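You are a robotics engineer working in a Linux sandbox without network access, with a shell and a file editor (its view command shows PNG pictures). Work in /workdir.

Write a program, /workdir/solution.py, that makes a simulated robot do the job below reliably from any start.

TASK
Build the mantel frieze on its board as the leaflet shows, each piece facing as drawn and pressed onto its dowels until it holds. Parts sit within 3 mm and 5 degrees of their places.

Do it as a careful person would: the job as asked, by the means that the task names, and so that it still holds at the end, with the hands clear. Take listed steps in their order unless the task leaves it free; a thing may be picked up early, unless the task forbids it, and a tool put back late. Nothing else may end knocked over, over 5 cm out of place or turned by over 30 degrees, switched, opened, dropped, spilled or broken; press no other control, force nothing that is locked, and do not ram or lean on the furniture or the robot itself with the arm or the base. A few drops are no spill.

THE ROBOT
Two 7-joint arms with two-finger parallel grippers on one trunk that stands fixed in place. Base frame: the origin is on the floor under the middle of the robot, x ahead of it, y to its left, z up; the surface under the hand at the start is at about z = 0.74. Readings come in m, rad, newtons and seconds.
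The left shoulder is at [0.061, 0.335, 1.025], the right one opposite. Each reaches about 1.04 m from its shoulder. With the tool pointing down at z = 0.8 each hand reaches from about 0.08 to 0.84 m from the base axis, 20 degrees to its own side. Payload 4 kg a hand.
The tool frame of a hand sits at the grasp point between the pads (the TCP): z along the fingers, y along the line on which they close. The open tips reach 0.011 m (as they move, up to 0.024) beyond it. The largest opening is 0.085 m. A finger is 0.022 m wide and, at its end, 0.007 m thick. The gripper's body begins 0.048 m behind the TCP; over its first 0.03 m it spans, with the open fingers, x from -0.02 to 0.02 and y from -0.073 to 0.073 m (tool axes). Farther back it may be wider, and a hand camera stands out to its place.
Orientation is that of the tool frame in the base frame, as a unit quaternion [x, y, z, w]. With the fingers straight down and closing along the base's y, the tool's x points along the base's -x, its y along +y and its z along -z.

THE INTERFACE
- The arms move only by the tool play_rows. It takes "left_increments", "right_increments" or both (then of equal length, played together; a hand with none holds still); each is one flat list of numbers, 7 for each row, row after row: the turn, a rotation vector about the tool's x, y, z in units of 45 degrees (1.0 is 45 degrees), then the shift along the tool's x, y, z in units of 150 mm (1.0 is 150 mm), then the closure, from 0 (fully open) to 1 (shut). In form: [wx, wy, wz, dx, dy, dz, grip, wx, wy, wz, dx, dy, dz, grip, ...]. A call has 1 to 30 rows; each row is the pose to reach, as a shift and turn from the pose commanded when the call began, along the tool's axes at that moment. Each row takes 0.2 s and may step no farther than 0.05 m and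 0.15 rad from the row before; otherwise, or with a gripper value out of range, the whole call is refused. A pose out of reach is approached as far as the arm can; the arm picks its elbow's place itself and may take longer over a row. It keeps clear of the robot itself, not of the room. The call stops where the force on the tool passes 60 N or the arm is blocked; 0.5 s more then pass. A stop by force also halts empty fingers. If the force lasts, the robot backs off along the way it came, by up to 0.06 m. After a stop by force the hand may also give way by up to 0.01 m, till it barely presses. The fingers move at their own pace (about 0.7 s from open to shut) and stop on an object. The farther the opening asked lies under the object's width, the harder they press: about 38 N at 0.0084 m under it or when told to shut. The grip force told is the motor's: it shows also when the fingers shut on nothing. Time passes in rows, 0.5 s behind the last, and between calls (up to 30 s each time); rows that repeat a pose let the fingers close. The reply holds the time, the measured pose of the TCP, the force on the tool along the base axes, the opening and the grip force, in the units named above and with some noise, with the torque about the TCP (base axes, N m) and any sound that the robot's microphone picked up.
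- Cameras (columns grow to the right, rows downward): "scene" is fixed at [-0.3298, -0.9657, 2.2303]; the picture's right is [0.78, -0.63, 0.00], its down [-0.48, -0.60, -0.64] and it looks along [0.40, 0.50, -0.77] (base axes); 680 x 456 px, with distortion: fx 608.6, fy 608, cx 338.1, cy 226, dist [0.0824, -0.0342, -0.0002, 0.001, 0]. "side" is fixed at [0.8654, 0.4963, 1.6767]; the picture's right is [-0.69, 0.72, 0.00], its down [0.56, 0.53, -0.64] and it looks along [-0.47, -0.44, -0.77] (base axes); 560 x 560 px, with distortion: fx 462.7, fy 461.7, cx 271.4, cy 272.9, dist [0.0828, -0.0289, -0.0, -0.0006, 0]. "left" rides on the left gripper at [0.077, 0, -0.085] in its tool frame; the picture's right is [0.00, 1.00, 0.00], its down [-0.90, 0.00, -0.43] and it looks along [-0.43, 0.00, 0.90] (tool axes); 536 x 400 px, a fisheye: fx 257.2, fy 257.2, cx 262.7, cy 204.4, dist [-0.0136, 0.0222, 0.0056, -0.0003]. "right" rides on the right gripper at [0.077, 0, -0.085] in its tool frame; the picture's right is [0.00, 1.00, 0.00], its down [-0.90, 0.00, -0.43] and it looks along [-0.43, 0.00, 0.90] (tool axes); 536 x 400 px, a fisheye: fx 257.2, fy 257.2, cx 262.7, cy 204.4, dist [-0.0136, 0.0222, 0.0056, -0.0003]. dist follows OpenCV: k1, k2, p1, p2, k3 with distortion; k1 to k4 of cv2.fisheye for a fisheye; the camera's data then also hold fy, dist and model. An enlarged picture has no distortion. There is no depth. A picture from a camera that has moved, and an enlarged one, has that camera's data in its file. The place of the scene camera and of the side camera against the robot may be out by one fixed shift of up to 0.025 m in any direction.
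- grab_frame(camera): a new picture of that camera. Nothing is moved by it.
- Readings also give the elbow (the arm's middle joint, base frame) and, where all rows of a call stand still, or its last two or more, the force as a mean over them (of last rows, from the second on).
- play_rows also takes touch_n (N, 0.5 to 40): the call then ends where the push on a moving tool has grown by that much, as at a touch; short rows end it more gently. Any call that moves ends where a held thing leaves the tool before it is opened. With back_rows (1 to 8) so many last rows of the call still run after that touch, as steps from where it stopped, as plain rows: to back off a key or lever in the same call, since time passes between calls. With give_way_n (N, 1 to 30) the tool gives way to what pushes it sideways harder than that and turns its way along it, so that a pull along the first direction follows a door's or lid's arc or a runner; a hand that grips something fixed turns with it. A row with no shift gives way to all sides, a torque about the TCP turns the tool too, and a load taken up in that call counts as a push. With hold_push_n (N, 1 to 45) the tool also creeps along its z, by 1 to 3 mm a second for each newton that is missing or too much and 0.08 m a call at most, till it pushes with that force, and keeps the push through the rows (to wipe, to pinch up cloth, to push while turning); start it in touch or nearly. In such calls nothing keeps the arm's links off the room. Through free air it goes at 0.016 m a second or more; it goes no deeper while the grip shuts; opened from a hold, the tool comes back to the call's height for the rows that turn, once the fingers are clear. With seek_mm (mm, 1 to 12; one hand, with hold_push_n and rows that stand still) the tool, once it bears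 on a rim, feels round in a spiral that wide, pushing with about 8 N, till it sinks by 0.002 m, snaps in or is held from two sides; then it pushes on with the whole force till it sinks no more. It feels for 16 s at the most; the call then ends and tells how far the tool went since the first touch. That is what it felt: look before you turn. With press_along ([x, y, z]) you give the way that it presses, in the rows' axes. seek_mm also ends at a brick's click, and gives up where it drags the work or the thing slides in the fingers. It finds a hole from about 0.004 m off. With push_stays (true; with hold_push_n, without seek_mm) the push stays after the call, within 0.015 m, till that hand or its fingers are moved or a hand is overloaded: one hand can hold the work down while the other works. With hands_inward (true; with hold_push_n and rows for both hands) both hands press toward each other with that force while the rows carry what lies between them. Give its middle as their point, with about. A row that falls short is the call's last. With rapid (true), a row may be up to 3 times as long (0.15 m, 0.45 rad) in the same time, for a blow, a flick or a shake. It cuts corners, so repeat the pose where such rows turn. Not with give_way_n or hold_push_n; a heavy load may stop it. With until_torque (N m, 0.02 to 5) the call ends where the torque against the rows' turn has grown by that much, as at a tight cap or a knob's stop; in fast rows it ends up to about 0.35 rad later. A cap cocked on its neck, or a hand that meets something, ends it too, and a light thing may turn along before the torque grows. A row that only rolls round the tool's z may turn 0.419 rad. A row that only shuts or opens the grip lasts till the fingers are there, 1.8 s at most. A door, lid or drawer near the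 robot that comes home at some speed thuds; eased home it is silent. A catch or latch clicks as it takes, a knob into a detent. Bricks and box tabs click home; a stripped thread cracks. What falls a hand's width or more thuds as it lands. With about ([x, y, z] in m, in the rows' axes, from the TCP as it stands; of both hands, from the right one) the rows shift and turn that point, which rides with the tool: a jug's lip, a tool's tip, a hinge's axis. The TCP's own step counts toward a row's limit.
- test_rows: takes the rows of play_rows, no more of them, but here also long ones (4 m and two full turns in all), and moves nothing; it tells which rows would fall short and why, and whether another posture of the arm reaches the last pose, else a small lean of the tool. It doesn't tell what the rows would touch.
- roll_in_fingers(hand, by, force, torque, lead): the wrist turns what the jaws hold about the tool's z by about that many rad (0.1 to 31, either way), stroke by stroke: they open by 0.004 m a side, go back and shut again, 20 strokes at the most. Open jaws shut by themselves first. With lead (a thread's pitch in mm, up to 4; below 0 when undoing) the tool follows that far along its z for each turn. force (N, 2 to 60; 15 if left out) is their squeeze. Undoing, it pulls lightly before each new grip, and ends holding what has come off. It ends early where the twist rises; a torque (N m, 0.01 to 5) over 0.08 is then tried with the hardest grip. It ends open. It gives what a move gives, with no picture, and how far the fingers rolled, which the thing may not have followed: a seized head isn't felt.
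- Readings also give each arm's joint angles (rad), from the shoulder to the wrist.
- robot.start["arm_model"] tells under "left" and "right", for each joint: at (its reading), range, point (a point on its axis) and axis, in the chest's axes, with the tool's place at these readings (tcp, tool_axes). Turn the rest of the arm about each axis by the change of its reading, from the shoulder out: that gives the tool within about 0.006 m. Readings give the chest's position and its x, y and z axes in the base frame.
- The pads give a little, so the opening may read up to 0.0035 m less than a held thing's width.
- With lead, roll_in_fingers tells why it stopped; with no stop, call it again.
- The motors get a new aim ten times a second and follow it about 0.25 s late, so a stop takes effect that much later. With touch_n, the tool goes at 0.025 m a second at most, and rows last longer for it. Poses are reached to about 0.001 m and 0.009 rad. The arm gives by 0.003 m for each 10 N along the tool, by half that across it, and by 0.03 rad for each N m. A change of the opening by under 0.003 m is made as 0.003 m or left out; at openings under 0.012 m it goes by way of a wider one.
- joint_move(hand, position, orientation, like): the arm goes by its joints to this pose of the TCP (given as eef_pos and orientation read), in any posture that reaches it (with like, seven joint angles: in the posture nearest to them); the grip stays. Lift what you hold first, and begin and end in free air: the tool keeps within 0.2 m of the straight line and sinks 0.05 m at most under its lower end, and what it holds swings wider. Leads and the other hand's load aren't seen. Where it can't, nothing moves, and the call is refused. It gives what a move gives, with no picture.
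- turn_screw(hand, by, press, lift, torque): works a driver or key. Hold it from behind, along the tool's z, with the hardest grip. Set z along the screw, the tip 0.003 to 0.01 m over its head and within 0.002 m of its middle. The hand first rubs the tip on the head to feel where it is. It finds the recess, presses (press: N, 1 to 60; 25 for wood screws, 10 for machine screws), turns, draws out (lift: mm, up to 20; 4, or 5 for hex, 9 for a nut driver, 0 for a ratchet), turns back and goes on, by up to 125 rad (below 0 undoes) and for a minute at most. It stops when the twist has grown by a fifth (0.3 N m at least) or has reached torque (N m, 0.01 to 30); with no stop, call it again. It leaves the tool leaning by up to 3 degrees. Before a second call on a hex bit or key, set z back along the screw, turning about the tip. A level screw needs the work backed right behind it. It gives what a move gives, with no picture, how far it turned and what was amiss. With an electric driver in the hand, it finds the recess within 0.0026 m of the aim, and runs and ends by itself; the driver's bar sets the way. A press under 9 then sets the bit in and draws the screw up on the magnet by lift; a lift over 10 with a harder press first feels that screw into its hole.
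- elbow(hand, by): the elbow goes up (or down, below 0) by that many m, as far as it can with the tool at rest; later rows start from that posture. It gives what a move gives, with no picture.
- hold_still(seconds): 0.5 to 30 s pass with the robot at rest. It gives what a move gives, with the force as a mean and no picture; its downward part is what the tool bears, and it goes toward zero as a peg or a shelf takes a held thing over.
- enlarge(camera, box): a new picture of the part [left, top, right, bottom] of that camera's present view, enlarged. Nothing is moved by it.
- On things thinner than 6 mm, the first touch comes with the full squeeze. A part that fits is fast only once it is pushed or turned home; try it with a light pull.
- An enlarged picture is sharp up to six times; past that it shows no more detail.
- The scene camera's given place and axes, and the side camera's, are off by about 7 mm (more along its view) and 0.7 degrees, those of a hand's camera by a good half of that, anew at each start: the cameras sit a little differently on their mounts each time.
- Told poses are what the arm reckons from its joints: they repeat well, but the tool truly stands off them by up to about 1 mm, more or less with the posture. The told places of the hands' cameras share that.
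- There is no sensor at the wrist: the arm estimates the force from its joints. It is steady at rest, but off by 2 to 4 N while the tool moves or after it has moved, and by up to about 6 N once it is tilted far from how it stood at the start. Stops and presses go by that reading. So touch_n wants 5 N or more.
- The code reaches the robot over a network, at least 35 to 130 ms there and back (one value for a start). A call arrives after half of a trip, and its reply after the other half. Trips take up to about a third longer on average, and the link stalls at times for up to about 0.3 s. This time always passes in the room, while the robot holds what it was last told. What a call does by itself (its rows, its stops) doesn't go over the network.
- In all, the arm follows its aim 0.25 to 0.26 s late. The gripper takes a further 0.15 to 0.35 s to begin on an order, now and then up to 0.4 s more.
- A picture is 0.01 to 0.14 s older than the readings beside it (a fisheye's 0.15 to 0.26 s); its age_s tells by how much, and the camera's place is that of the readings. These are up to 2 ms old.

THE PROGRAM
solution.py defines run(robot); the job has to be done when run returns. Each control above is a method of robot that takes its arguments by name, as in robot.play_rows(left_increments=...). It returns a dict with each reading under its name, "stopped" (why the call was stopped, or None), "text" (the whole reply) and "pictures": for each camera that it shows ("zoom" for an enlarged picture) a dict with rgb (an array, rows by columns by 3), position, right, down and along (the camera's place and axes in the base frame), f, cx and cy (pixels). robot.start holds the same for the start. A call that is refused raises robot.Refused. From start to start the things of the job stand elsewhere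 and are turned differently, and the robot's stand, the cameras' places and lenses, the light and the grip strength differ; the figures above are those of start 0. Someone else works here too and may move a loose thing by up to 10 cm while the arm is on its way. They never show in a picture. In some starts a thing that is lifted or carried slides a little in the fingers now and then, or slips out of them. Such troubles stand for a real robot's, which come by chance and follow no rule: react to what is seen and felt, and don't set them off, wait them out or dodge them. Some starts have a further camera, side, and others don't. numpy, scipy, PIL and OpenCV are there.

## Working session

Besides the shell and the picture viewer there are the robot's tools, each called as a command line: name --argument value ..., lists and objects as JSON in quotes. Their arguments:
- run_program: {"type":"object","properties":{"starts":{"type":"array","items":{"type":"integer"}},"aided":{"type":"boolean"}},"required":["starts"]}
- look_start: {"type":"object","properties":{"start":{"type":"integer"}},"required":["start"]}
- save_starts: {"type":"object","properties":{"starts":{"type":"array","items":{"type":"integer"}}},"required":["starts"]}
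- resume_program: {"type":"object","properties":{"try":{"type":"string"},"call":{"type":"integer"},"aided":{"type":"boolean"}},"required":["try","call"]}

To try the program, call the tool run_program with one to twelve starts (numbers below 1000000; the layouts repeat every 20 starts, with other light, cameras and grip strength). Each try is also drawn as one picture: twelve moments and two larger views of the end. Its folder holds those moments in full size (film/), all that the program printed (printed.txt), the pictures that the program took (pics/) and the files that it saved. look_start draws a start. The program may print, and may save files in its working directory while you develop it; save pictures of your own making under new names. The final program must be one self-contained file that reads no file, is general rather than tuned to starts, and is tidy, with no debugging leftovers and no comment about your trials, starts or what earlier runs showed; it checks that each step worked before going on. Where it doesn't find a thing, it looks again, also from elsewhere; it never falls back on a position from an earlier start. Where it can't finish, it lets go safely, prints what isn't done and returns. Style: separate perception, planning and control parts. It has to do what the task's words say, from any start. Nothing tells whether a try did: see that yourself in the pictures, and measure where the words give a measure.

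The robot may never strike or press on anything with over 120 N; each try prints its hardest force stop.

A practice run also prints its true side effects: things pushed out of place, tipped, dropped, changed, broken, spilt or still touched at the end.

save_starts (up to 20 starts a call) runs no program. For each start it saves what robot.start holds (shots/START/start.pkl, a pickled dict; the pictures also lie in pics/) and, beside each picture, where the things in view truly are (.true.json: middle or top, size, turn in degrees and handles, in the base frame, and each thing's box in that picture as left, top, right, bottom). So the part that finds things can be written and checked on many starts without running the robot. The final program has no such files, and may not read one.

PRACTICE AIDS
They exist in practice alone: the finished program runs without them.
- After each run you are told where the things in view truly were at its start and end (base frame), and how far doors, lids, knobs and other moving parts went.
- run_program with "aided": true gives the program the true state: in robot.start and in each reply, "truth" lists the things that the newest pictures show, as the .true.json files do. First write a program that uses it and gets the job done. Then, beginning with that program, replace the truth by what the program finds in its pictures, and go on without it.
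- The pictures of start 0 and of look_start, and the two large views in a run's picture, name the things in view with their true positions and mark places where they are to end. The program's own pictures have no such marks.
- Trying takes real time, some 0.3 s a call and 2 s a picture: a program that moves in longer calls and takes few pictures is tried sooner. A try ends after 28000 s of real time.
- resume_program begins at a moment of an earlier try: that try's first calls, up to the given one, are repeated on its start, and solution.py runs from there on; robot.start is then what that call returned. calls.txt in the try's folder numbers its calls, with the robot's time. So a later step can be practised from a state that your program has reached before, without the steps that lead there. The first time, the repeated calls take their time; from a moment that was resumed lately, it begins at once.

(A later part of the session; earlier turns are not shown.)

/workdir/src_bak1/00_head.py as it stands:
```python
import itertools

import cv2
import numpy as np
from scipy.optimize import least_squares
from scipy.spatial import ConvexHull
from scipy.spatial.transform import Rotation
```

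```bash
cd /workdir && cat src/00_head.py src/10_geometry.py src/20_parts.py src/25_scene.py
```

```text
import itertools

import cv2
import numpy as np
from numpy.lib.stride_tricks import sliding_window_view
from scipy.optimize import least_squares
from scipy.spatial import ConvexHull
from scipy.spatial.transform import Rotation


# ======================================================================================
# Geometry: poses are 4 x 4 matrices, lengths are in metres
# ======================================================================================

MM = 0.001
DEG = np.pi / 180
EX, EY, EZ = np.eye(3)


def pose(rotation=np.eye(3), position=(0, 0, 0)):
    out = np.eye(4)
    out[:3, :3], out[:3, 3] = rotation, position
    return out


def shift(x=0.0, y=0.0, z=0.0):
    return pose(position=(x, y, z))


def turn(axis, angle):
    return pose(cv2.Rodrigues(np.asarray(axis, float) * angle)[0])


def inverse(a):
    return pose(a[:3, :3].T, -a[:3, :3].T @ a[:3, 3])


def apply(a, points):
    return np.asarray(points) @ a[:3, :3].T + a[:3, 3]


def unit(v):
    return v / (np.linalg.norm(v, axis=-1, keepdims=True) + 1e-12)


def rotation_vector(a):
    return Rotation.from_matrix(a[:3, :3]).as_rotvec()


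def from_twist(twist):
    """Pose from a shift (first three) and a rotation vector (last three)."""
    return pose(cv2.Rodrigues(np.asarray(twist[3:], float))[0], twist[:3])


def to_twist(a):
    return np.r_[a[:3, 3], rotation_vector(a)]


def heading(a):
    """Turn of a frame's x axis about the vertical."""
    return np.arctan2(a[1, 0], a[0, 0])


def wrap(angle):
    return (angle + np.pi) % (2 * np.pi) - np.pi


def turn_between(start, poses):
    return np.arccos(np.clip(((poses[..., :3, :3] * start[:3, :3]).sum((-1, -2)) - 1) / 2, -1, 1))


def tipped_onto(down):
    """The least turn that makes this direction point down."""
    down = unit(np.asarray(down, float))
    axis = np.cross(down, -EZ)
    return turn(unit(axis) if np.linalg.norm(axis) > 1e-6 else EY, np.arccos(-down[2]))


class Convex:
    """Convex solid given by its corner points."""

    def __init__(self, corners):
        hull = ConvexHull(corners)
        self.corners, planes = hull.points[hull.vertices], hull.equations
        self.planes = planes[np.unique(planes.round(5) + 0.0, axis=0, return_index=True)[1]]

    def distance(self, points):
        """Lower bound of the distance to the solid, negative inside."""
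        return (points @ self.planes[:, :3].T + self.planes[:, 3]).max(-1)

    def hides(self, eye, points, margin=0.0):
        """Which points cannot be seen from the eye; the solid is grown by the margin."""
        at_eye = self.planes[:, :3] @ eye + self.planes[:, 3] - margin
        rate = (points - eye) @ self.planes[:, :3].T
        rate[np.abs(rate) < 1e-12] = 1e-12
        crossing = -at_eye / rate
        enter = np.where(rate < 0, crossing, 0.0).max(1)
        leave = np.where(rate > 0, crossing, 1.0).min(1)
        return enter < leave


def box_corners(low, high):
    return np.array(list(itertools.product(*zip(low, high))), float)


class Boxes:
    """Oriented boxes, each given by a frame and its (low, high) corners in that frame."""

    def __init__(self, groups):
        frames = np.array([frame for frame, bounds in groups for _ in bounds])
        bounds = np.concatenate([np.reshape(bounds, (-1, 2, 3)) for _, bounds in groups])
        self.axes, self.halves = frames[:, :3, :3], (bounds[:, 1] - bounds[:, 0]) / 2
        self.middles = frames[:, :3, 3] + np.einsum("nij,nj->ni", self.axes, bounds.mean(1))

    def lowest(self, frames):
        """Height of the lowest corner, with the boxes carried by each of these frames."""
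        up = frames[:, 2, :3]
        depths = (np.abs(np.einsum("fi,nij->fnj", up, self.axes)) * self.halves).sum(2)
        return frames[:, 2, 3] + (up @ self.middles.T - depths).min(1)

    def gaps(self, frames, others, limit):
        """Clearance (up to the limit) from the other boxes, with these carried by each frame."""
        middles = np.einsum("fij,nj->fni", frames[:, :3, :3], self.middles) + frames[:, None, :3, 3]
        radii = np.linalg.norm(self.halves, axis=1) + limit
        out = np.full(len(frames), float(limit))
        for middle, axes, half in zip(others.middles, others.axes, others.halves):
            local = (middles - middle) @ axes
            f, n = np.nonzero(np.square(np.maximum(np.abs(local) - half, 0)).sum(2) < radii ** 2)
            own = np.swapaxes(axes.T @ frames[f, :3, :3] @ self.axes[n], 1, 2)
            crossed = np.cross(own[:, :, None], np.eye(3)).reshape(-1, 9, 3)
            lines = np.concatenate([np.broadcast_to(np.eye(3), own.shape), own, unit(crossed)], 1)
            apart = (np.abs(np.einsum("pli,pi->pl", lines, local[f, n])) - np.abs(lines) @ half
                     - (np.abs(lines @ np.swapaxes(own, 1, 2)) * self.halves[n, None]).sum(2))
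            apart[np.square(lines).sum(2) < 0.5] = -1
            np.minimum.at(out, f, apart.max(1))
        return out


class Shape:
    """Rigid body made of convex solids, with points sampled along the edges a camera can see."""

    SPACING = 1.2 * MM
    CREASE = 24 * DEG

    def __init__(self):
        self.solids = []
        self.corners = np.zeros((0, 3))
        self.edges = np.zeros((0, 13))      # point, direction, two face normals, is a crease

    def add_edge(self, a, b, normal1, normal2, crease=None, spacing=SPACING):
        count = max(1, int(round(np.linalg.norm(b - a) / spacing)))
        along = (np.arange(count)[:, None] + 0.5) / count
        if crease is None:
            crease = normal1 @ normal2 < np.cos(self.CREASE)
        rest = np.tile(np.r_[unit(b - a), normal1, normal2, crease], (count, 1))
        self.edges = np.vstack([self.edges, np.c_[a + along * (b - a), rest]])

    def add_loft(self, rings, caps=(True, True), solid=True, spacing=SPACING):
        """Surface through rings of points that run anticlockwise about the first-to-last axis."""
        rings = np.asarray(rings, float)
        following = np.roll(rings, -1, 1)
        faces = unit(np.cross(following[:-1] - rings[1:], following[1:] - rings[:-1]))
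        axis = unit(np.cross(rings[0], following[0]).sum(0))
        levels, count = rings.shape[:2]
        for k, i in itertools.product(range(levels), range(count)):
            if k < levels - 1:
                self.add_edge(rings[k, i], rings[k + 1, i], faces[k, i - 1], faces[k, i], None, spacing)
            if (k > 0 or caps[0]) and (k < levels - 1 or caps[1]):
                below = faces[k - 1, i] if k > 0 else -axis
                above = faces[k, i] if k < levels - 1 else axis
                self.add_edge(rings[k, i], following[k, i], below, above, None, spacing)
        self.corners = np.vstack([self.corners, *rings])
        if solid:
            self.solids.append(Convex(np.vstack(rings)))

    def thinned(self, point, radius, count):
        """A copy with only about so many edge points, all near a point that becomes its origin."""
        shape = Shape()
        shape.solids = [Convex(solid.corners - point) for solid in self.solids]
        edges = self.edges[np.linalg.norm(self.edges[:, :3] - point, axis=1) < radius]
        shape.edges = edges[::max(1, (edges[:, 12] > 0).sum() // count)] - np.r_[point, np.zeros(10)]
        return shape

    def visible_edges(self, eye):
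        """Edge points and directions seen from the eye (all in the shape's own frame)."""
        points = self.edges[:, :3]
        sight = eye - points
        front1 = (sight * self.edges[:, 6:9]).sum(1) > 0
        front2 = (sight * self.edges[:, 9:12]).sum(1) > 0
        edges = self.edges[(front1 != front2) | (front1 & (self.edges[:, 12] > 0))]
        for solid in self.solids:
            edges = edges[~solid.hides(eye, edges[:, :3], -0.1 * MM)]
        return edges[:, :3], edges[:, 3:6]


def circle(radius, count=24):
    angles = np.arange(count) * 2 * np.pi / count
    return radius * np.c_[np.cos(angles), np.sin(angles)]


def ring(outline, axis, level):
    """A plane outline (mm) as points in space, at the given level (mm) along axis 0, 1 or 2."""
    points = np.c_[np.full(len(outline), level), np.asarray(outline, float)]
    return np.roll(points, axis, 1) * MM


# ======================================================================================
# The kit and the leaflet (sizes in mm).  The board's frame lies in the middle of its face,
# x toward the cornice, y along the frieze, z up.  A piece's frame lies in its underside,
# between its dowel holes, and is parallel to the board's when the piece is in its place.
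# ======================================================================================

BOARD_HALF = np.array([89.0, 215.0])
BOARD_THICKNESS = 18.0
FENCE_WIDTH = 14.0          # the board lies loose between four fences
FENCE_LEVEL = -4.0
DOWEL_HEIGHT = 8.1
HOME_HEIGHT = 0.4           # of the underside of a piece that is pressed home
THICK_DOWEL, THIN_DOWEL = 3.8, 2.85
COLUMNS = (180.0, 60.0, -60.0, -180.0)


def rectangle(half_a, half_b, middle=0.0):
    return np.array([(-1, -1), (1, -1), (1, 1), (-1, 1)]) * (half_a, half_b) + (middle, 0)


def add_bevelled_bar(shape, half_x, height, bevel, middle=0.0):
    outline = rectangle(half_x, 24, middle)
    top = rectangle(half_x - bevel, 24 - bevel, middle)
    shape.add_loft([ring(outline, 2, 0), ring(outline, 2, height - bevel), ring(top, 2, height)])


def grooved_block_shape():
    shape, outline = Shape(), [(-24, 0), (24, 0)]
    for y in (16, 0, -16):
        ridge = [(y + 8, 10.5), (y + 4, 14), (y - 4, 14)]
        outline += ridge
        section = [(y - 8, 0), (y + 8, 0), *ridge, (y - 8, 10.5)]
        shape.solids.append(Convex(np.vstack([ring(section, 0, -35), ring(section, 0, 24)])))
    outline.append((-24, 10.5))
    shape.add_loft([ring(outline, 0, -35), ring(outline, 0, 24)], caps=(True, False), solid=False)
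    add_bevelled_bar(shape, 5.5, 17, 0.5, middle=29.5)
    x, y, z = shape.edges[:, :3].T / MM
    shape.edges = shape.edges[(np.abs(x - 24) > 0.01) | (z > 10.5)]     # the cap has no seam
    return shape


def rosette_shape():
    shape = Shape()
    section = [(21, 0), (21, 10.4), (19.5, 13), (17.5, 13), (15.5, 10), (12.5, 10), (10.8, 12.5),
               (9, 12.5), (7, 10.3), (5, 13.3)]
    rings = [ring(circle(radius, 32), 2, z) for radius, z in section]
    shape.add_loft(rings, solid=False)
    shape.solids.append(Convex(np.vstack([rings[0], ring(circle(21, 32), 2, 10)])))
    shoulder = np.abs(shape.edges[:, 2] - 10.4 * MM) < 0.01 * MM
    shape.edges[shoulder, 12] = 0       # rounded: it only shows in outline
    return shape


def toothed_strip_shape():
    shape = Shape()
    add_bevelled_bar(shape, 6.5, 16, 0.7)
    for y in np.arange(-20, 21, 8):
        shape.add_loft([ring(circle(3.55, 16) + (y, 11.5), 0, -16.5),
                        ring(circle(2.2, 16) + (y, 11.5), 0, -6.5)], caps=(True, False))
    return shape


def tall_block_shape():
    shape = Shape()
    outline = [(-24, 0), (24, 0), (24, 31), (21, 34), (-21, 34), (-24, 31)]
    shape.add_loft([ring(outline, 0, -7), ring(outline, 0, 7)])
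    return shape


def strip_shape(top):
    """A long strip, from the (x, z) points of its upper side in order of rising x."""
    shape, length = Shape(), BOARD_HALF[1]
    outline = [(0, top[0][0])] + [(z, x) for x, z in top] + [(0, top[-1][0])]
    shape.add_loft([ring(outline, 1, -length), ring(outline, 1, length)], solid=False)
    for (x0, z0), (x1, z1) in zip(top, top[1:]):
        if x1 > x0:
            section = [(0, x0), (0, x1), (z0, x0), (z1, x1)]
            shape.solids.append(Convex(np.vstack([ring(section, 1, -length), ring(section, 1, length)])))
    return shape


class Kind:
    """One kind of piece: its shape, its dowel holes, and the places it takes on the board."""

    def __init__(self, name, shape, boxes, downs, pinches, crown, holes, dowel, row, columns,
                 turns=1, away=0, is_dark=False):
        self.name, self.shape, self.dowel, self.is_dark = name, shape, dowel, is_dark
        self.pinches = pinches                          # axes to close the fingers on, with costs
        self.crown = np.array(crown) * MM               # where to press it home
        self.boxes = np.array(boxes, float) * MM        # (low, high) corners; the first is gripped
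        self.low, self.high = self.boxes[:, 0].min(0), self.boxes[:, 1].max(0)
        self.middle = (self.low + self.high) / 2
        self.hull = Convex(shape.corners)
        self.holes = np.array(holes, float)
        self.slots = [shift(row * MM, y * MM, HOME_HEIGHT * MM) for y in columns]
        self.symmetries = [turn(EZ, 2 * np.pi * k / turns) for k in range(turns)]
        self.away = away        # along x, the side that is clear of neighbours when it goes on
        self.is_long = self.high[1] > 0.1
        self.rests = [self.resting_on(down) for down in downs]      # upright comes first
        self.all_rests = [rest @ symmetry for rest in self.rests for symmetry in self.symmetries]
        for hole in self.holes:
            rim = ring(circle(dowel + 0.3, 16) + hole, 2, 0)
            for a, b in zip(rim, np.roll(rim, -1, 0)):
                shape.add_edge(a, b, -EZ, -EZ, True)

    def resting_on(self, down):
        """The piece's pose with this direction down and its middle over the origin of a level top."""
        tipped = tipped_onto(down)
        return shift(*-apply(tipped, self.middle)[:2], -apply(tipped, self.hull.corners)[:, 2].min()) @ tipped

    def cover(self, place):
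        """About the area of table that it covers in this pose."""
        return 0.8 * ConvexHull(apply(place, self.hull.corners)[:, :2]).volume

    def nearest_rest(self, place):
        return max(self.all_rests, key=lambda rest: rest[2, :3] @ place[2, :3])

    def settled(self, place, height):
        """The pose nearest to this one in which the piece rests on a level top at that height."""
        rest = self.nearest_rest(place)
        return shift(*apply(place, self.middle)[:2], height) @ turn(EZ, heading(place @ inverse(rest))) @ rest


QUARTER_ROUND = [(4 - 12 * np.cos(a), 14 + 12 * np.sin(a)) for a in np.arange(7) * 15 * DEG]
CORNICE_TOP = [(-15, 38), (-3, 38), (-3, 40), (0, 40), (2, 43), (9, 47), (11, 52), (15, 52)]

GROOVED = Kind("grooved block", grooved_block_shape(),
               boxes=[((-35, -24, 0), (35, 24, 11)), ((-35, -24, 0), (35, 24, 14)),
                      ((24, -24, 0), (35, 24, 17))],
               downs=[-EZ, (-0.05, 0, 1), EY, -EY], pinches={1: 0, 0: 0.3, 2: 1.5}, crown=(0, 0, 14),
               holes=[(-18, 0), (18, 0)], dowel=THICK_DOWEL, row=-7.7, columns=COLUMNS)
ROSETTE = Kind("rosette", rosette_shape(),
               boxes=[((-21, -7, 0), (21, 7, 10.5)), ((-19.5, -19.5, 0), (19.5, 19.5, 13.3))],
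               downs=[-EZ, EZ], pinches={0: 0, 2: 1.5}, crown=(0, 0, 13.3),
               holes=[(0, 0)], dowel=THICK_DOWEL, row=-7.7, columns=(120, 0, -120), turns=12,
               is_dark=True)
BAND = Kind("dark band", strip_shape([(-7, 21), (-6, 22), (6, 22), (7, 21)]),
            boxes=[((-7, -215, 0), (7, 215, 22))],
            downs=[-EZ, EX], pinches={0: 0, 2: 0.5}, crown=(0, 0, 22),
            holes=[(0, -120), (0, 120)], dowel=THIN_DOWEL, row=-50.3, columns=(0,), turns=2, away=-1,
            is_dark=True)
TOOTHED = Kind("toothed strip", toothed_strip_shape(),
               boxes=[((-6.5, -24, 0), (6.5, 24, 16)), ((-16.5, -24, 8), (0, 24, 15))],
               downs=[-EZ, EZ, EX, EY, -EY], pinches={1: 0, 0: 1.5, 2: 1}, crown=(0, 0, 16),
               holes=[(0, -14), (0, 14)], dowel=THIN_DOWEL, row=-64.4, columns=COLUMNS, away=-1)
MOULDING = Kind("rounded moulding", strip_shape(QUARTER_ROUND + [(8, 26)]),
                boxes=[((-8, -215, 0), (8, 215, 17.5)), ((-6.5, -215, 0), (8, 215, 22)),
                       ((-3, -215, 0), (8, 215, 26))],
                downs=[-EZ, EX, -EX], pinches={0: 0, 2: 1.5}, crown=(4.5, 0, 26),
                holes=[(0, -150), (0, 150)], dowel=THIN_DOWEL, row=36.0, columns=(0,), away=1)
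TALL = Kind("tall block", tall_block_shape(),
            boxes=[((-7, -24, 0), (7, 24, 31)), ((-7, -22, 0), (7, 22, 34))],
            downs=[-EZ, EX, EZ, EY], pinches={1: 0, 0: 0.3, 2: 0.3}, crown=(0, 0, 34),
            holes=[(0, -14), (0, 14)], dowel=THIN_DOWEL, row=51.6, columns=COLUMNS, turns=2, away=1)
CORNICE = Kind("cornice", strip_shape(CORNICE_TOP),
               boxes=[((-15, -215, 0), (15, 215, 38)), ((-3, -215, 0), (15, 215, 46)),
                      ((8, -215, 0), (15, 215, 52))],
               downs=[-EZ, EX, -EX], pinches={0: 0, 2: 3}, crown=(13, 0, 52),
               holes=[(0, -120), (0, 120)], dowel=THICK_DOWEL, row=74.2, columns=(0,), away=1)

LEAFLET_ORDER = (GROOVED, ROSETTE, BAND, TOOTHED, MOULDING, TALL, CORNICE)
SMALL_KINDS = tuple(kind for kind in LEAFLET_ORDER if not kind.is_long)
LONG_KINDS = tuple(kind for kind in LEAFLET_ORDER if kind.is_long)
DOWELS = np.array([(*(slot[:2, 3] / MM + hole), kind.dowel)
                   for kind in LEAFLET_ORDER for slot in kind.slots for hole in kind.holes])


def board_outline():
    shape, corners = Shape(), ring(rectangle(*BOARD_HALF), 2, 0)
    for a, b in zip(corners, np.roll(corners, -1, 0)):
        shape.add_edge(a, b, EZ, unit(np.cross(b - a, EZ)), spacing=2.5 * MM)
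    return shape


LEAFLET_WIDTH = 0.40
BOARD_OUTLINE = board_outline()
BOARD_BOX = np.array([(*-BOARD_HALF, -BOARD_THICKNESS), (*BOARD_HALF, 0)]) * MM
FENCE_BOXES = [BOARD_BOX + np.array([(-x, -y, 0), (x, y, FENCE_LEVEL)]) * MM for x, y in np.eye(2) * FENCE_WIDTH]


# The robot's trunk in the base frame, and the hand in its tool frame.

TRUNK_BOX = np.array([(-0.2, -0.42, 0.0), (0.13, 0.42, 1.6)])
MAX_OPENING = 0.0853


def finger_reach(opening):
    """How far the fingertips stand beyond the TCP: they swing on links as they close."""
    return np.sqrt(0.0575 ** 2 - (opening / 2 - 0.0055) ** 2) - 0.033


def hand_boxes(opening, slack=0.0):
    """(low, high) corners of boxes round the hand; the slack is room for the fingers to open by."""
    inner, outer, tip = opening / 2, (opening + slack) / 2, finger_reach(opening)
    fingers = [((-half_width, near, tip - back), (half_width, far, tip - front))
               for thickness, front, back, half_width in ((0.0072, 0, 0.007, 0.011),
                                                          (0.0145, 0.007, 0.038, 0.011),
                                                          (0.0400, 0.038, 0.073, 0.019))
               for near, far in ((inner, outer + thickness), (-outer - thickness, -inner))]
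    return np.array(fingers + [((-0.020, -0.073, -0.110), (0.020, 0.073, -0.048)),      # links
                               ((-0.040, -0.042, -0.250), (0.040, 0.042, -0.105)),      # body
                               ((-0.057, -0.018, -0.130), (-0.035, 0.018, -0.087)),     # plug
                               ((0.040, -0.015, -0.130), (0.100, 0.015, -0.090)),       # camera
                               ((0.035, -0.049, -0.182), (0.088, 0.049, -0.146)),       # bracket
                               ((-0.052, -0.052, -0.360), (0.052, 0.052, -0.250))])     # wrist


# ======================================================================================
# The scene: what is believed to be where
# ======================================================================================

class Piece:
    def __init__(self, kind, place, score=0.0):
        self.kind, self.pose, self.score = kind, place, score
        self.slot = None        # its place on the board, once it sits there
        self.holds = False      # pressed home
        self.inspected = False
        self.askew = False      # it has fallen, and does not rest flat on the table

    @property
    def middle(self):
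        return apply(self.pose, self.kind.middle)

    def outline_points(self):
        return apply(self.pose, self.kind.shape.edges[::25, :3])

    def blockers(self, margin=0.5 * MM):
        return [(self.pose, self.kind.hull, margin)]


class Scene:
    """The table, the board, the leaflet's stand and the pieces, in the base frame."""

    def __init__(self):
        self.table_height = 0.74
        self.table_outline = None
        self.board = None
        self.stand = []         # (frame, box) round the leaflet's stand, if it was seen
        self.pieces = []
        self.blocked = []       # (frame, boxes) where a load has met something unknown
        self.is_stale = False   # something has moved, and it is not known where to

    @property
    def loose(self):
        return [piece for piece in self.pieces if piece.slot is None]

    @property
    def placed(self):
        return [piece for piece in self.pieces if piece.slot is not None]

    def free_slots(self, kind):
        return [slot for slot in kind.slots if not any(piece.slot is slot for piece in self.pieces)]

    def surplus(self, kind):
        return sum(piece.kind is kind for piece in self.pieces) - len(kind.slots)

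    def forget(self, pieces):
        self.pieces = [piece for piece in self.pieces if piece not in pieces]

    def set_board(self, board):
        self.board = board
        for piece in self.placed:
            piece.pose = board @ piece.slot

    def inside_table(self, points):
        """How far these points lie inside the table's edge."""
        corners = self.table_outline
        sides = unit(np.roll(corners, -1, 0) - corners)
        inward = np.c_[-sides[:, 1], sides[:, 0]]
        return (np.asarray(points)[..., :2] @ inward.T - (corners * inward).sum(1)).min(-1)

    def obstacles(self, without=None, further=()):
        """Boxes round everything that stands on the table."""
        groups = [(np.eye(4), [TRUNK_BOX]), *self.stand, *self.blocked, *further]
        if self.board is not None:
            dowels = [((x - r, y - r, 0), (x + r, y + r, DOWEL_HEIGHT)) for x, y, r in DOWELS]
            groups.append((self.board, [BOARD_BOX, *FENCE_BOXES, *np.array(dowels) * MM]))
        return Boxes(groups + [(piece.pose, piece.kind.boxes) for piece in self.pieces if piece is not without])

    def stand_blockers(self):
        return [(frame, Convex(box_corners(*box)), 2 * MM) for frame, boxes in self.stand for box in boxes]

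    def fixed_blockers(self):
        board = [(self.board, Convex(box_corners(*box)), 2 * MM) for box in (BOARD_BOX, *FENCE_BOXES)]
        return board + self.stand_blockers() + self.blockers(self.placed, 2 * MM)

    @staticmethod
    def blockers(pieces, margin=0.5 * MM):
        return [blocker for piece in pieces for blocker in piece.blockers(margin)]

    def near(self, piece, distance):
        """The other pieces that come within about this distance of it."""
        return [other for other in self.pieces if other is not piece
                and min(a.kind.hull.distance(apply(inverse(a.pose), b.middle))
                        for a, b in ((piece, other), (other, piece))) < distance]
```

```bash
cd /workdir && cat src/30_fit.py src/32_board.py src/34_calibrate.py src/36_survey.py
```

```text
# ======================================================================================
# Perception, part 1: pictures, and fitting a shape's edges to them
# ======================================================================================

def told_camera_pose(picture):
    axes = np.column_stack([picture["right"], picture["down"], picture["along"]])
    return pose(Rotation.from_matrix(axes).as_matrix(), picture["position"])


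class View:
    """An enlarged (pinhole) picture, with the camera's pose and the solids that may block it."""

    def __init__(self, picture, camera=None, blockers=()):
        self.rgb = picture["rgb"]
        self.f = float(picture["f"])
        self.centre = np.array([picture["cx"], picture["cy"]], float)
        self.size = np.array(self.rgb.shape[1::-1])
        self.camera = told_camera_pose(picture) if camera is None else camera
        self.blockers = list(blockers)      # (pose, Convex, margin)
        self.smooth = cv2.GaussianBlur(self.rgb.astype(np.float32), (0, 0), 0.8)
        self.warmth = np.log((self.smooth[..., 0] + 8) / (self.smooth[..., 2] + 8))

    @property
    def eye(self):
        return self.camera[:3, 3]

    def project(self, points):
        local = apply(inverse(self.camera), points)
        return self.f * local[..., :2] / np.maximum(local[..., 2:], 1e-4) + self.centre

    def on_level(self, pixels, height):
        """Where the pixels' rays meet the horizontal plane at that height."""
        flat = (np.asarray(pixels, float) - self.centre) / self.f
        rays = np.concatenate([flat, np.ones_like(flat[..., :1])], -1) @ self.camera[:3, :3].T
        return self.eye + rays * (height - self.eye[2]) / np.minimum(rays[..., 2:], -1e-3)

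    def shows(self, points, border=3, blockers=()):
        pixels = self.project(points)
        seen = ((pixels > border) & (pixels < self.size - 1 - border)).all(1)
        for place, solid, margin in itertools.chain(self.blockers, blockers):
            back = inverse(place)
            seen[seen] = ~solid.hides(apply(back, self.eye), apply(back, points[seen]), margin)
        return seen

    def sample(self, pixels, image=None):
        pixels = pixels.astype(np.float32)
        return cv2.remap(self.smooth if image is None else image, pixels[..., 0], pixels[..., 1],
                         cv2.INTER_LINEAR, borderMode=cv2.BORDER_REPLICATE)


class EdgeMatches:
    """For each visible edge point of a shape, the nearest clear edge in one picture."""

    def __init__(self, view, shape, place, reach, blockers=(), limit=700):
        self.view = view
        points, directions = shape.visible_edges(apply(inverse(place), view.eye))
        seen = np.flatnonzero(view.shows(apply(place, points), reach + 3, blockers))
        self.length = len(seen) * Shape.SPACING
        if len(seen) > limit:
            seen = seen[np.linspace(0, len(seen) - 1, limit).astype(int)]
        self.points = points[seen]
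        pixels = view.project(apply(place, self.points))
        along = view.project(apply(place, self.points + directions[seen] * 0.1 * MM)) - pixels
        along = unit(along)
        self.normals = np.c_[-along[:, 1], along[:, 0]]
        self.offsets, self.weights = np.zeros((2, len(seen)))
        if len(seen):
            self._search(pixels, along, reach)
        self.targets = (pixels * self.normals).sum(1) + self.offsets

    def _search(self, pixels, along, reach):
        steps = np.arange(-reach - 2, reach + 3.0)
        lines = pixels[:, None] + steps[:, None] * self.normals[:, None]
        profile = sum(self.view.sample(lines + k * along[:, None]) for k in (-2, 0, 2)) / 3
        slope = np.linalg.norm(profile[:, 2:] - profile[:, :-2], axis=2)
        contrast = slope / (np.linalg.norm(profile[:, 1:-1], axis=2) + 60)
        before, here, after = slope[:, :-2], slope[:, 1:-1], slope[:, 2:]
        strength = np.minimum(contrast[:, 1:-1], 0.2) * ((here >= before) & (here > after))
        nearness = np.exp(-0.5 * (steps[2:-2] / (0.6 * reach)) ** 2)
        best = (np.sqrt(strength) * nearness * (strength > 0.02)).argmax(1)
        at = np.arange(len(best)), best
        bend = np.minimum(before[at] - 2 * here[at] + after[at], -1e-6)
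        self.offsets = steps[2:-2][best] + np.clip(0.5 * (before[at] - after[at]) / bend, -0.5, 0.5)
        self.weights = np.clip((strength[at] - 0.02) / 0.06, 0, 1)

    def linearise(self, place):
        """Pixel errors, and their derivatives by a twist in the shape's own frame."""
        relative = inverse(self.view.camera) @ place
        local = apply(relative, self.points)
        flat = local[:, :2] / local[:, 2:]
        errors = ((self.view.f * flat + self.view.centre) * self.normals).sum(1) - self.targets
        slope = np.c_[self.normals, -(self.normals * flat).sum(1)] * self.view.f / local[:, 2:]
        slope = slope @ relative[:3, :3]
        return errors, np.c_[slope, np.cross(self.points, slope)]


class Fit:
    """Pose fitted to pictures from a first guess.

    match(pose, reach) gives the matches for one round. The spread holds the standard
    deviations of the guess, as a twist in the frame 'about' (its own frame by default)."""

    PIXEL_NOISE = 1.5

    def __init__(self, match, guess, spread, reaches, about=None):
        self.pose = guess.copy()
        frame = np.eye(4) if about is None else inverse(about) @ guess
        lever = np.cross(frame[:3, 3], frame[:3, :3].T).T
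        adjoint = np.block([[frame[:3, :3], lever], [np.zeros((3, 3)), frame[:3, :3]]])
        scaled = adjoint / np.asarray(spread, float)[:, None]
        prior = scaled.T @ scaled
        for reach in reaches:
            self.matches = match(self.pose, reach)
            weights = np.concatenate([m.weights for m in self.matches])
            for scale in (0.6 * reach, 0.35 * reach, 0.25 * reach):
                errors, slopes = map(np.concatenate,
                                     zip(*[m.linearise(self.pose) for m in self.matches]))
                trust = weights / (1 + (errors / scale) ** 2) ** 2 / self.PIXEL_NOISE ** 2
                self.information = slopes.T @ (slopes * trust[:, None])
                pull = slopes.T @ (trust * errors) + prior @ to_twist(inverse(guess) @ self.pose)
                self.pose = self.pose @ from_twist(-np.linalg.solve(self.information + prior, pull))
        self.covariance = np.linalg.inv(self.information + prior)
        self.agreement = np.minimum(weights, 1) * np.exp(-0.5 * errors ** 2)
        self.support = self.agreement.sum() / max(len(errors), 1)

    @property
    def evidence(self):
        """Length of the edges that were found, less a share of all that should have shown."""
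        return (self.support - 0.18) * np.mean([m.length for m in self.matches])


def fit_shape(views, shape, guess, spread, reaches=(14, 8, 5, 3, 3), about=None, blockers=(), limit=700):
    def match(place, reach):
        return [EdgeMatches(view, shape, place, reach, blockers, limit) for view in views]
    return Fit(match, guess, spread, reaches, about)


class DowelMatches:
    """Where the board's dowels show in one picture, found by matching a drawing of each."""

    GRID = 0.3          # mm a pixel, in a patch of the picture laid onto the board's face
    SHADES = np.array([-0.6, 0.39, 0.17, -0.27])    # side, chamfer, top, shade round the foot

    def __init__(self, view, board, reach, blockers=()):
        self.view = view
        eye = apply(inverse(board), view.eye) / MM
        grey = view.rgb.astype(np.float32).mean(2)
        points, targets, weights = [], [], []
        self.count = 0
        for x, y, radius in DOWELS:
            outline = np.vstack([ring(circle(radius + 1.5, 6) + (x, y), 2, z) for z in (0, DOWEL_HEIGHT)])
            if not view.shows(apply(board, outline), 8, blockers).all():
                continue
            self.count += 1
            offset, score = self._locate(grey, board, np.array([x, y]), radius, eye, reach)
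            if score > 0.55:
                foot = np.array([x, y, 0]) * MM
                points.append(foot)
                targets.append(view.project(apply(board, foot + np.r_[offset, 0] * MM)))
                weights.append(min(1.0, (score - 0.5) / 0.3))
        self.points = np.repeat(np.reshape(points, (-1, 3)), 2, 0)
        self.normals = np.tile(np.eye(2), (len(points), 1))
        self.targets = np.ravel(targets)
        self.weights = np.repeat(weights, 2) * 30.0     # a dowel is worth many edge points

    linearise = EdgeMatches.linearise

    @staticmethod
    def _layers(grid, eye, radius):
        """Cover of a dowel's side, chamfer and top, and its shade, as seen against the board."""
        def discs(levels, radii):
            growth = eye[2] / (eye[2] - np.asarray(levels))
            middles = -eye[:2] * (growth[:, None] - 1)
            gaps = np.hypot(grid[..., :1] - middles[:, 0], grid[..., 1:] - middles[:, 1])
            return (gaps - radii * growth).min(-1)

        shoulder, tip = DOWEL_HEIGHT - 0.63 * radius, 0.52 * radius
        chamfer = discs(np.linspace(shoulder, DOWEL_HEIGHT, 4), np.linspace(radius, tip, 4))
        whole = np.minimum(discs(np.linspace(0, shoulder, 6), radius), chamfer)
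        covers = [0.5 - 0.5 * np.tanh(gap / 0.45) for gap in (whole, chamfer, discs([DOWEL_HEIGHT], tip))]
        shade = np.exp(-np.maximum(discs([0], radius), 0) / 1.5) * (1 - covers[0])
        return np.stack(covers + [shade], -1)

    def _locate(self, grey, board, place, radius, eye, reach):
        eye = eye - np.r_[place, 0]
        tip = -eye[:2] * DOWEL_HEIGHT / (eye[2] - DOWEL_HEIGHT)
        half = np.ceil((np.abs(tip) / 2 + radius + 1.5) / self.GRID).astype(int)
        extra = int(reach / self.GRID) + 1

        def grid(border):
            axes = [np.arange(-n - border, n + border + 1) * self.GRID for n in half]
            return np.stack(np.meshgrid(*axes), -1) + tip / 2

        def patch(points):
            flat = np.concatenate([points + place, np.zeros_like(points[..., :1])], -1) * MM
            return self.view.sample(self.view.project(apply(board, flat)), grey)

        inner = grid(0)
        layers = self._layers(inner, eye, radius)
        drawing = (layers @ self.SHADES).astype(np.float32)
        scores = cv2.matchTemplate(patch(grid(extra)), drawing, cv2.TM_CCOEFF_NORMED)
        offset = (np.array(cv2.minMaxLoc(scores)[3]) - extra) * self.GRID
        basis = np.c_[layers.reshape(-1, 4), np.ones(drawing.size), inner.reshape(-1, 2)]
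        for _ in range(3):
            seen = patch(inner + offset).ravel()
            shades = np.linalg.lstsq(basis, seen, rcond=None)[0]
            slopes = np.stack(np.gradient(layers @ shades[:4], self.GRID)[::-1], -1).reshape(-1, 2)
            step = np.linalg.lstsq(np.c_[basis, slopes], seen, rcond=None)[0][-2:]
            offset = offset - np.clip(step, -0.4, 0.4)
        flat = seen - basis[:, 4:] @ shades[4:]
        return offset, np.corrcoef(flat, drawing.ravel())[0, 1]


def fit_board(view, guess, spread, reaches, blockers=()):
    def match(place, reach):
        found = [DowelMatches(view, place, 0.4 * reach, blockers)]
        if reach < 10:
            found.append(EdgeMatches(view, BOARD_OUTLINE, place, reach, blockers))
        return found
    return Fit(match, guess, spread, reaches)


def solve_mount(views, fits, mount, board):
    """The camera's true pose on the hand, and the board's, from the board as fitted in each view."""
    arm_scatter = np.diag(np.repeat([0.25 * MM, 0.001], 3) ** 2)
    sightings = [(view.tool, inverse(view.camera) @ fit.pose,
                  np.linalg.cholesky(np.linalg.inv(fit.covariance + arm_scatter)).T)
                 for view, fit in zip(views, fits)]

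    def misses(change):
        camera, place = mount @ from_twist(change[:6]), board @ from_twist(change[6:])
        return np.concatenate([weight @ to_twist(inverse(place) @ tool @ camera @ seen)
                               for tool, seen, weight in sightings]
                              + [change[:3] / (6 * MM), change[3:6] / 0.02, rotation_vector(place)[:2] / 0.002])

    change = least_squares(misses, np.zeros(12), x_scale=MM, loss="soft_l1", f_scale=2).x
    return mount @ from_twist(change[:6]), board @ from_twist(change[6:]), np.sqrt(np.mean(misses(change) ** 2))


# ======================================================================================
# Perception, part 3: the table, the board and the leaflet's stand, from high up
# ======================================================================================

class Grid:
    """Square cells on a level plane; rows run along y and columns along x."""

    def __init__(self, low, high, cell, height):
        self.low, self.cell, self.height = np.asarray(low, float), cell, height
        x, y = np.meshgrid(*[np.arange(a, b, cell) for a, b in zip(low, high)])
        self.points = np.stack([x, y, np.full_like(x, height)], -1)
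        self.shape = x.shape

    def position(self, cells):
        return self.low + self.cell * np.asarray(cells)

    def seen(self, view, blockers=()):
        return view.shows(self.points.reshape(-1, 3), 2, blockers).reshape(self.shape)

    def lay(self, view, image):
        return view.sample(view.project(self.points), image)


def fill(mask, cells):
    """Mark the convex hull of these (column, row) points."""
    cv2.fillConvexPoly(mask, cv2.convexHull(np.round(cells * 16).astype(np.int32)), 1, shift=4)
    return mask


def grown(mask, cells):
    size = 2 * abs(cells) + 1
    change = cv2.dilate if cells > 0 else cv2.erode
    return change(mask.astype(np.uint8), cv2.getStructuringElement(cv2.MORPH_ELLIPSE, (size, size))) > 0


def largest_patch(mask):
    count, labels, stats, _ = cv2.connectedComponentsWithStats(mask.astype(np.uint8), connectivity=4)
    return labels == 1 + stats[1:, cv2.CC_STAT_AREA].argmax() if count > 1 else mask


def table_warmth(views):
    """Ratio of red to blue on the table, which is the bluest large thing in these pictures."""
    values = np.concatenate([view.warmth[::4, ::4].ravel() for view in views])
    return np.median(values[np.abs(values - np.percentile(values, 8)) < 0.1])


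class Overview:
    """High pictures of the table, laid into one map.  Their warmth is zero on the table."""

    CELL = 4 * MM
    EXTENT = (0.1, -0.9), (1.15, 0.9)

    def __init__(self, views, height):
        self.views, self.height = views, height
        self.grid = Grid(*self.EXTENT, self.CELL, height)
        bare = sum(self.grid.seen(view) & (self.grid.lay(view, view.warmth) < 0.11) for view in views)
        self.bare = grown(grown(bare > 0, -1), 1)

    @staticmethod
    def _pale(view, grid):
        green = view.smooth[..., 1]
        return ((grid.lay(view, green) > 1.3 * np.median(green[view.warmth < 0.11]))
                & (grid.lay(view, view.warmth) > 0.25))

    def table_outline(self):
        table = self.bare & largest_patch(grown(self.bare, 6))
        corners = cv2.approxPolyDP(cv2.convexHull(cv2.findNonZero(table.astype(np.uint8))), 2, True)
        return self.grid.position(corners[:, 0])

    def _oblong(self, field, inner, outer, yaws):
        """Level pose at which a box covers the field's +1 and the rest of an outer box its -1."""
        half, best = 66, (0.5, None)
        field = np.pad(field.astype(np.float32), half)
        for yaw in yaws * DEG:
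            inside, around = (fill(np.zeros((2 * half + 1,) * 2, np.uint8),
                                   apply(turn(EZ, yaw), box_corners(*box))[:, :2] / self.CELL + half)
                              for box in (inner, outer))
            rim = around > inside
            pattern = (inside / inside.sum() - rim / rim.sum()).astype(np.float32) / 2
            _, score, _, at = cv2.minMaxLoc(cv2.matchTemplate(field, pattern, cv2.TM_CCORR))
            if score > best[0]:
                best = score, shift(*self.grid.position(at), self.height) @ turn(EZ, yaw)
        return best[1]

    def board(self):
        """The pale oblong of the board's size, give or take half a turn; None if there is none."""
        top = Grid(*self.EXTENT, self.CELL, self.height + BOARD_THICKNESS * MM)
        seen = np.array([top.seen(view) for view in self.views])
        pale = np.array([self._pale(view, top) for view in self.views])
        field = ((2 * pale - 1) * seen).sum(0) / np.maximum(seen.sum(0), 1)
        fenced = np.min(FENCE_BOXES, (0, 1)), np.max(FENCE_BOXES, (0, 1))
        guess = self._oblong(field, BOARD_BOX, fenced, np.arange(-90, 90, 2))
        if guess is None:
            return None
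        return fit_shape(self.views, BOARD_OUTLINE, shift(z=BOARD_THICKNESS * MM) @ guess,
                         [0.01, 0.01, 0.005, 0.003, 0.003, 0.04], (8, 5, 3)).pose

    def stand(self, board):
        """A box that leans back from the leaflet's bottom edge, as [(frame, [box])]."""
        behind = self.grid.points[..., 0] > board[0, 3] + BOARD_HALF[0] * MM
        field = np.where(self.bare | ~behind, -1, sum(self.grid.seen(view) for view in self.views) > 0)
        half = LEAFLET_WIDTH / 2
        edge = self._oblong(field, ((0, -half, 0), (0.06, half, 0)),
                            ((-0.012, -half - 0.012, 0), (0.06, half + 0.012, 0)), np.arange(-30, 31))
        box = np.array([(-0.008, -half - 0.012, 0), (0.30, half + 0.012, 0.33)])
        return [] if edge is None else [(edge @ turn(EY, 28 * DEG), [box])]
```

```bash
cd /workdir && cat src/38_pieces.py src/39z_track.py
```

```text
# ======================================================================================
# Perception, part 4: loose pieces
# ======================================================================================

class WoodMap:
    """Where pictures show wood on the table: +1 in all of them, -1 not in one of them, 0 unseen."""

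    CELL = 1.5 * MM

    def __init__(self, views, scene, low, high):
        self.views, self.scene = views, scene
        self.grid = Grid(low, high, self.CELL, scene.table_height + 3 * MM)
        on_table = scene.inside_table(self.grid.points) > 0.008
        blockers = scene.fixed_blockers()
        self.framed = np.any([self.grid.seen(view) for view in views], 0)
        self.seen = np.array([self.grid.seen(view, blockers) & on_table for view in views])
        wood = np.array([self.grid.lay(view, view.warmth) > 0.36 for view in views])
        self.field = np.where((self.seen & ~wood).any(0), -1, self.seen.any(0)).astype(np.float32)
        self.field[(self.field > 0) & ~grown(grown(self.field > 0, -1), 1)] = 0

    def views_of(self, point):
        column, row = np.clip(np.round((point[:2] - self.grid.low) / self.CELL).astype(int), 0,
                              np.subtract(self.grid.shape[::-1], 1))
        views = [view for view, seen in zip(self.views, self.seen) if seen[row, column]] or self.views
        return sorted(views, key=lambda view: np.linalg.norm(view.eye[:2] - point[:2]))

    def outline(self, kind, place, views, origin=None, shape=None):
        """The cells that the piece covers in all of these views."""
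        origin = self.grid.low if origin is None else origin
        solids = [kind.hull] if kind is not TOOTHED else kind.shape.solids
        common = np.ones(shape or self.grid.shape, bool)
        for view in views:
            mask = np.zeros(common.shape, np.uint8)
            for solid in solids:
                rays = apply(place, solid.corners) - view.eye
                points = view.eye + rays * (self.grid.height - view.eye[2]) / rays[:, 2:]
                fill(mask, (points[:, :2] - origin) / self.CELL)
            common &= mask > 0
        return common

    def compare(self, piece):
        """How much of the piece's outline is in view, how much of that is wood, and of its rim."""
        inside = self.outline(piece.kind, piece.pose, self.views_of(piece.middle))
        rim = grown(inside, 4) & ~grown(inside, 1)
        whole = piece.kind.cover(piece.pose) / self.CELL ** 2
        seen = (self.field[inside] != 0).sum()
        return (seen / max(inside.sum(), whole), (self.field[inside] > 0).sum() / max(seen, 1),
                (self.field[rim] > 0).sum() / max(rim.sum(), 1))

    def lacks(self, piece):
        """Whether the pictures show bare table where the core of this piece should be."""
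        core = grown(self.outline(piece.kind, piece.pose, self.views_of(piece.middle)), -2)
        seen = self.field[core & (self.field != 0)]
        return len(seen) * self.CELL ** 2 > 0.12 * piece.kind.cover(piece.pose) and np.mean(seen > 0) < 0.7

    def _cover(self, piece):
        return grown(self.outline(piece.kind, piece.pose, self.views_of(piece.middle)), 2)

    def explain(self, piece):
        self.field[self._cover(piece) & (self.field > 0)] = 0

    def is_convincing(self, piece):
        """A small piece that the pictures cut off might be the end of a strip."""
        if piece is None or piece.score < 0.02:
            return False
        return self.compare(piece)[0] > 0.6 if piece.kind.is_long else (
            self.compare(piece)[0] > 0.3 and self.framed[self._cover(piece)].mean() > 0.95)

    def guesses(self, blob):
        """Kinds and poses whose outlines suit this patch of wood, with their merits."""
        cells = np.argwhere(blob)[:, ::-1]
        middle = cells.mean(0).round().astype(int)
        spread, axes = np.linalg.eigh(np.cov(cells.T))
        length, direction = np.sqrt(12 * spread[1]) * self.CELL, np.arctan2(*axes[::-1, 1])
        centre = np.r_[self.grid.position(middle), self.scene.table_height]
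        views = self.views_of(centre)[:3]
        green = self.grid.lay(views[0], views[0].smooth[..., 1])
        around = grown(blob, 10) & (self.field < 0)
        is_dark = around.any() and np.percentile(green[blob], 70) < 0.95 * np.median(green[around])
        found = []
        for kind in LONG_KINDS if length > 0.16 else SMALL_KINDS:
            half = int((np.linalg.norm(kind.high - kind.low) / 2 + 0.025) / self.CELL)
            slack = np.minimum((cells.max(0) - cells.min(0)) // 2 + 2, 60 if kind.is_long else 30)
            patch = cv2.getRectSubPix(np.pad(self.field, 1), tuple(map(int, 2 * (half + slack) + 1)), tuple(middle + 1.0))
            yaws = (direction - np.pi / 2 + np.add.outer([0, np.pi], np.arange(-3, 4) * 0.6 * DEG).ravel()
                    if kind.is_long else [0.0] if kind is ROSETTE else np.arange(0, 360, 12) * DEG)
            for rest in kind.rests:
                scored = []
                for yaw in yaws:
                    place = shift(*centre) @ turn(EZ, yaw) @ rest
                    inside = self.outline(kind, place, views, centre[:2] - half * self.CELL, (2 * half + 1,) * 2)
                    pattern = (1.6 * inside - 0.6 * grown(inside, 3)).astype(np.float32)
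                    _, merit, _, at = cv2.minMaxLoc(cv2.matchTemplate(patch, pattern, cv2.TM_CCORR))
                    scored.append((merit, yaw, shift(*(at - slack) * self.CELL) @ place))
                while scored:
                    merit, yaw, place = max(scored, key=lambda entry: entry[0])
                    found.append((merit * (1 if kind.is_dark == is_dark else 0.7), kind, place))
                    scored = [entry for entry in scored if abs(wrap(entry[1] - yaw)) > 50 * DEG]
        return sorted(found, key=lambda entry: -entry[0]), views

    def identify(self, blob, blockers):
        """The piece that explains a patch of wood best, or None."""
        guesses, views = self.guesses(blob)
        best = None
        for merit, kind, place in guesses[:16]:
            if merit < 0.6 * guesses[0][0]:
                break
            fit = fit_on_table(views, kind, place, blockers)
            piece = Piece(kind, kind.settled(fit.pose, self.scene.table_height))
            _, wood, rim = self.compare(piece)
            piece.score = fit.evidence * (wood * (1 - rim) * merit / guesses[0][0]) ** 2
            if best is None or piece.score > best.score:
                best = piece
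        return best

    def pieces(self):
        """Every piece that the map shows, apart from those already explained."""
        found = []
        while True:
            blob = largest_patch(self.field > 0)
            if blob.sum() * self.CELL ** 2 < 350 * MM ** 2:
                return found
            piece = self.identify(blob, [b for other in found for b in other.blockers()])
            left = (self.field > 0).sum()
            if self.is_convincing(piece):
                found.append(piece)
                self.explain(piece)
            if left - (self.field > 0).sum() < 30:
                self.field[blob] = 0


def match_end_face(view, kind, place, slides):
    """The share of a strip's nearer end face whose outline shows as an edge, at best among these
    slides (in the strip's own frame); and the pose where it does."""
    end = np.sign(apply(inverse(place), view.eye)[1]) * kind.high[1]
    edges = kind.shape.edges[np.abs(kind.shape.edges[:, 1] - end) < 0.01 * MM]
    points = apply(place, edges[:, :3])
    along = unit(view.project(apply(place, edges[:, :3] + edges[:, 3:6] * MM)) - view.project(points))
    across = along[:, ::-1] * (-1, 1) * 0.4 * MM * view.f / np.linalg.norm(points[0] - view.eye)
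    pixels = view.project(points + slides[:, None])
    one, other = view.sample(pixels + across), view.sample(pixels - across)
    contrast = np.linalg.norm(one - other, axis=2) / (np.linalg.norm(one + other, axis=2) / 2 + 60)
    shares = np.minimum(contrast / 0.07, 1).mean(1)
    return shares.max(), shift(*slides[shares.argmax()]) @ place


def read_profile(piece, end_view, views, height):
    """Tell from its end face which strip this is, how it lies and which way it faces.
    Returns the share of that face's outline that the picture bears out."""
    lying = shift(*piece.middle[:2], height) @ turn(EZ, np.arctan2(piece.pose[1, 1], piece.pose[0, 1]) - np.pi / 2)
    slides = Grid((-6 * MM, -12 * MM), (6 * MM, 12 * MM), 0.4 * MM, 0).points.reshape(-1, 3) @ lying[:3, :3].T
    share, place, piece.kind = max(((*match_end_face(end_view, kind, lying @ turn(EZ, yaw) @ rest, slides), kind)
                                    for kind in LONG_KINDS for yaw in (0, np.pi) for rest in kind.rests),
                                   key=lambda entry: entry[0])
    piece.pose = piece.kind.settled(fit_on_table(views, piece.kind, place).pose, height)
    return share


def fit_on_table(views, kind, guess, blockers=(), error=4 * MM):
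    """Fit a piece that rests on the table."""
    middle = apply(guess, kind.middle)
    scale = min(np.linalg.norm(view.eye - middle) / view.f for view in views)
    reach = int(np.clip(1.3 * error / scale, 4, 26))
    spread = [error, error, 0.7 * MM, 0.004, 0.004, error / kind.high[1]]
    reaches = [r for r in (reach, 2 * reach // 3, reach // 3) if r > 3] + [3, 3]
    return fit_shape(views, kind.shape, guess, spread, reaches, shift(*middle), blockers, 500)


# ======================================================================================
# Perception, part 6: keeping the scene up to date
# ======================================================================================

def refresh(scene, views, low, high, doubted=()):
    """Drop the loose pieces that are gone from this part of the table, add and return new ones."""
    wood = WoodMap(views, scene, low, high)
    scene.forget(doubted)
    gone = [piece for piece in scene.loose if wood.lacks(piece)]
    scene.forget(gone)
    for piece in scene.loose:
        wood.explain(piece)
    found = wood.pieces()
    scene.pieces += found
    scene.is_stale |= any(scene.surplus(piece.kind) < 0 for piece in gone)
    return found


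def search(scene, views, kind, point, radius, outward):
    """Look in these views for a piece of this kind that the scene lacks; add and return it."""
    if not kind.is_long:
        found = refresh(scene, views, point[:2] - radius, point[:2] + radius)
        doubtful = [piece for piece in found if piece.kind is not kind or gap_round(scene, piece) < 8 * MM]
        if len(doubtful) < len(found):
            return None
        scene.forget(doubtful)
    piece = find_fallen(scene, views, kind, point, outward)
    if piece:
        piece.askew = gap_round(scene, piece) < LEANING and off_rest(scene, piece) > 2 * MM
        piece.pose = piece.pose if piece.askew else kind.settled(piece.pose, scene.table_height)
        piece.inspected = piece.askew
        scene.pieces.append(piece)
    if not kind.is_long:
        refresh(scene, views, point[:2] - radius, point[:2] + radius)
    return piece


def track(scene, view, piece):
    """Refine the pose of a loose piece from close by; False if it is no longer there."""
    if piece.askew:
        fit, is_wood = fit_freely(scene, [view], piece, 1.5 * MM, piece.middle), True
    else:
        fit = fit_on_table([view], piece.kind, piece.pose, scene.blockers(scene.near(piece, 0.08)), 3 * MM)
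        wood = WoodMap([view], scene, piece.middle[:2] - 0.1, piece.middle[:2] + 0.1)
        is_wood = wood.compare(Piece(piece.kind, fit.pose))[1] > 0.85
    if fit.support < FOUND or not is_wood:
        return False
    piece.pose = fit.pose
    return True


def fit_board_near(scene, view, guess, focus, spread, reaches):
    """Fit the board to one view, by its dowels, its edges and the pieces on it."""
    about = [piece for piece in scene.pieces if view.shows(piece.outline_points(), -40, ()).any()]
    fixed = [piece for piece in about if piece.slot is not None]

    def match(place, reach):
        for piece in fixed:
            piece.pose = place @ piece.slot
        blockers = scene.blockers(about, 1.0 * MM)
        found = [DowelMatches(view, place, 0.35 * reach, blockers),
                 EdgeMatches(view, BOARD_OUTLINE, place, reach, blockers)]
        for piece in fixed:
            others = scene.blockers([other for other in about if other is not piece])
            found.append(EdgeMatches(view, piece.kind.shape, piece.pose, reach, others, 250))
            found[-1].points = apply(piece.slot, found[-1].points)
        return found

    fit = Fit(match, guess, spread, reaches, shift(*focus))
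    scene.set_board(scene.board)
    return fit


def board_in_view(scene, view, guess, focus):
    """The pose of the board, which lies on the table, as this view has it round the focus."""
    spread = [1.2 * MM, 1.2 * MM, 0.4 * MM, 0.0015, 0.0015, 0.003]
    return fit_board_near(scene, view, guess, focus, spread, (7, 4, 3)).pose


def board_rise(scene, view, lying, focus, suspected):
    """How far the board, which is loose between its fences, has been lifted at the focus."""
    spread = [1.2 * MM, 1.2 * MM, 2.5 * MM, 0.015, 0.008, 0.003]
    fit = max((fit_board_near(scene, view, shift(z=height) @ lying, focus, spread, (9, 5, 3)) for height in (0, suspected)),
              key=lambda fit: fit.agreement.sum())
    return (apply(fit.pose @ inverse(lying), focus) - focus)[2]


def locate_held(scene, views, piece, tool, search):
    """Fit a piece that lies flush between the pads; with search, also where it may have slid to."""
    def about_pads(axis, angle):
        return shift(z=0.012) @ turn(axis, angle) @ shift(z=-0.012)

    held, is_long = inverse(tool) @ piece.pose, piece.kind.is_long
    pinched = held[:3, np.abs(held[1, :3]).argmax()]
    held = about_pads(EX, -np.arctan(pinched[2] / pinched[1])) @ held
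    slides = [np.eye(4)]
    if search:
        slides += [shift(x * MM, 0, z * MM) for x, z in ((0, 4), (0, 8), (0, 12), (0, 16), (0, 20), (0, -4),
                                                         (4, 0), (-4, 0), (4, 4), (-4, 4), (8, 0), (-8, 0))]
        slides += [about_pads(EY, angle * DEG * (0.15 if is_long else 1)) for angle in (8, -8, 16, -16)]
    spread = [3 * MM, 0.8 * MM, 3 * MM, *((0.002, 0.02) if is_long else (0.01, 0.06)), 0.015]
    blockers = scene.blockers(scene.near(piece, 0.08))
    fits = [fit_shape(views, piece.kind.shape, tool @ slide @ held, spread, (10, 6, 4, 3), tool, blockers, 500)
            for slide in slides]
    return max(fits, key=lambda fit: fit.support + 0.03 * (fit is fits[0]))
```

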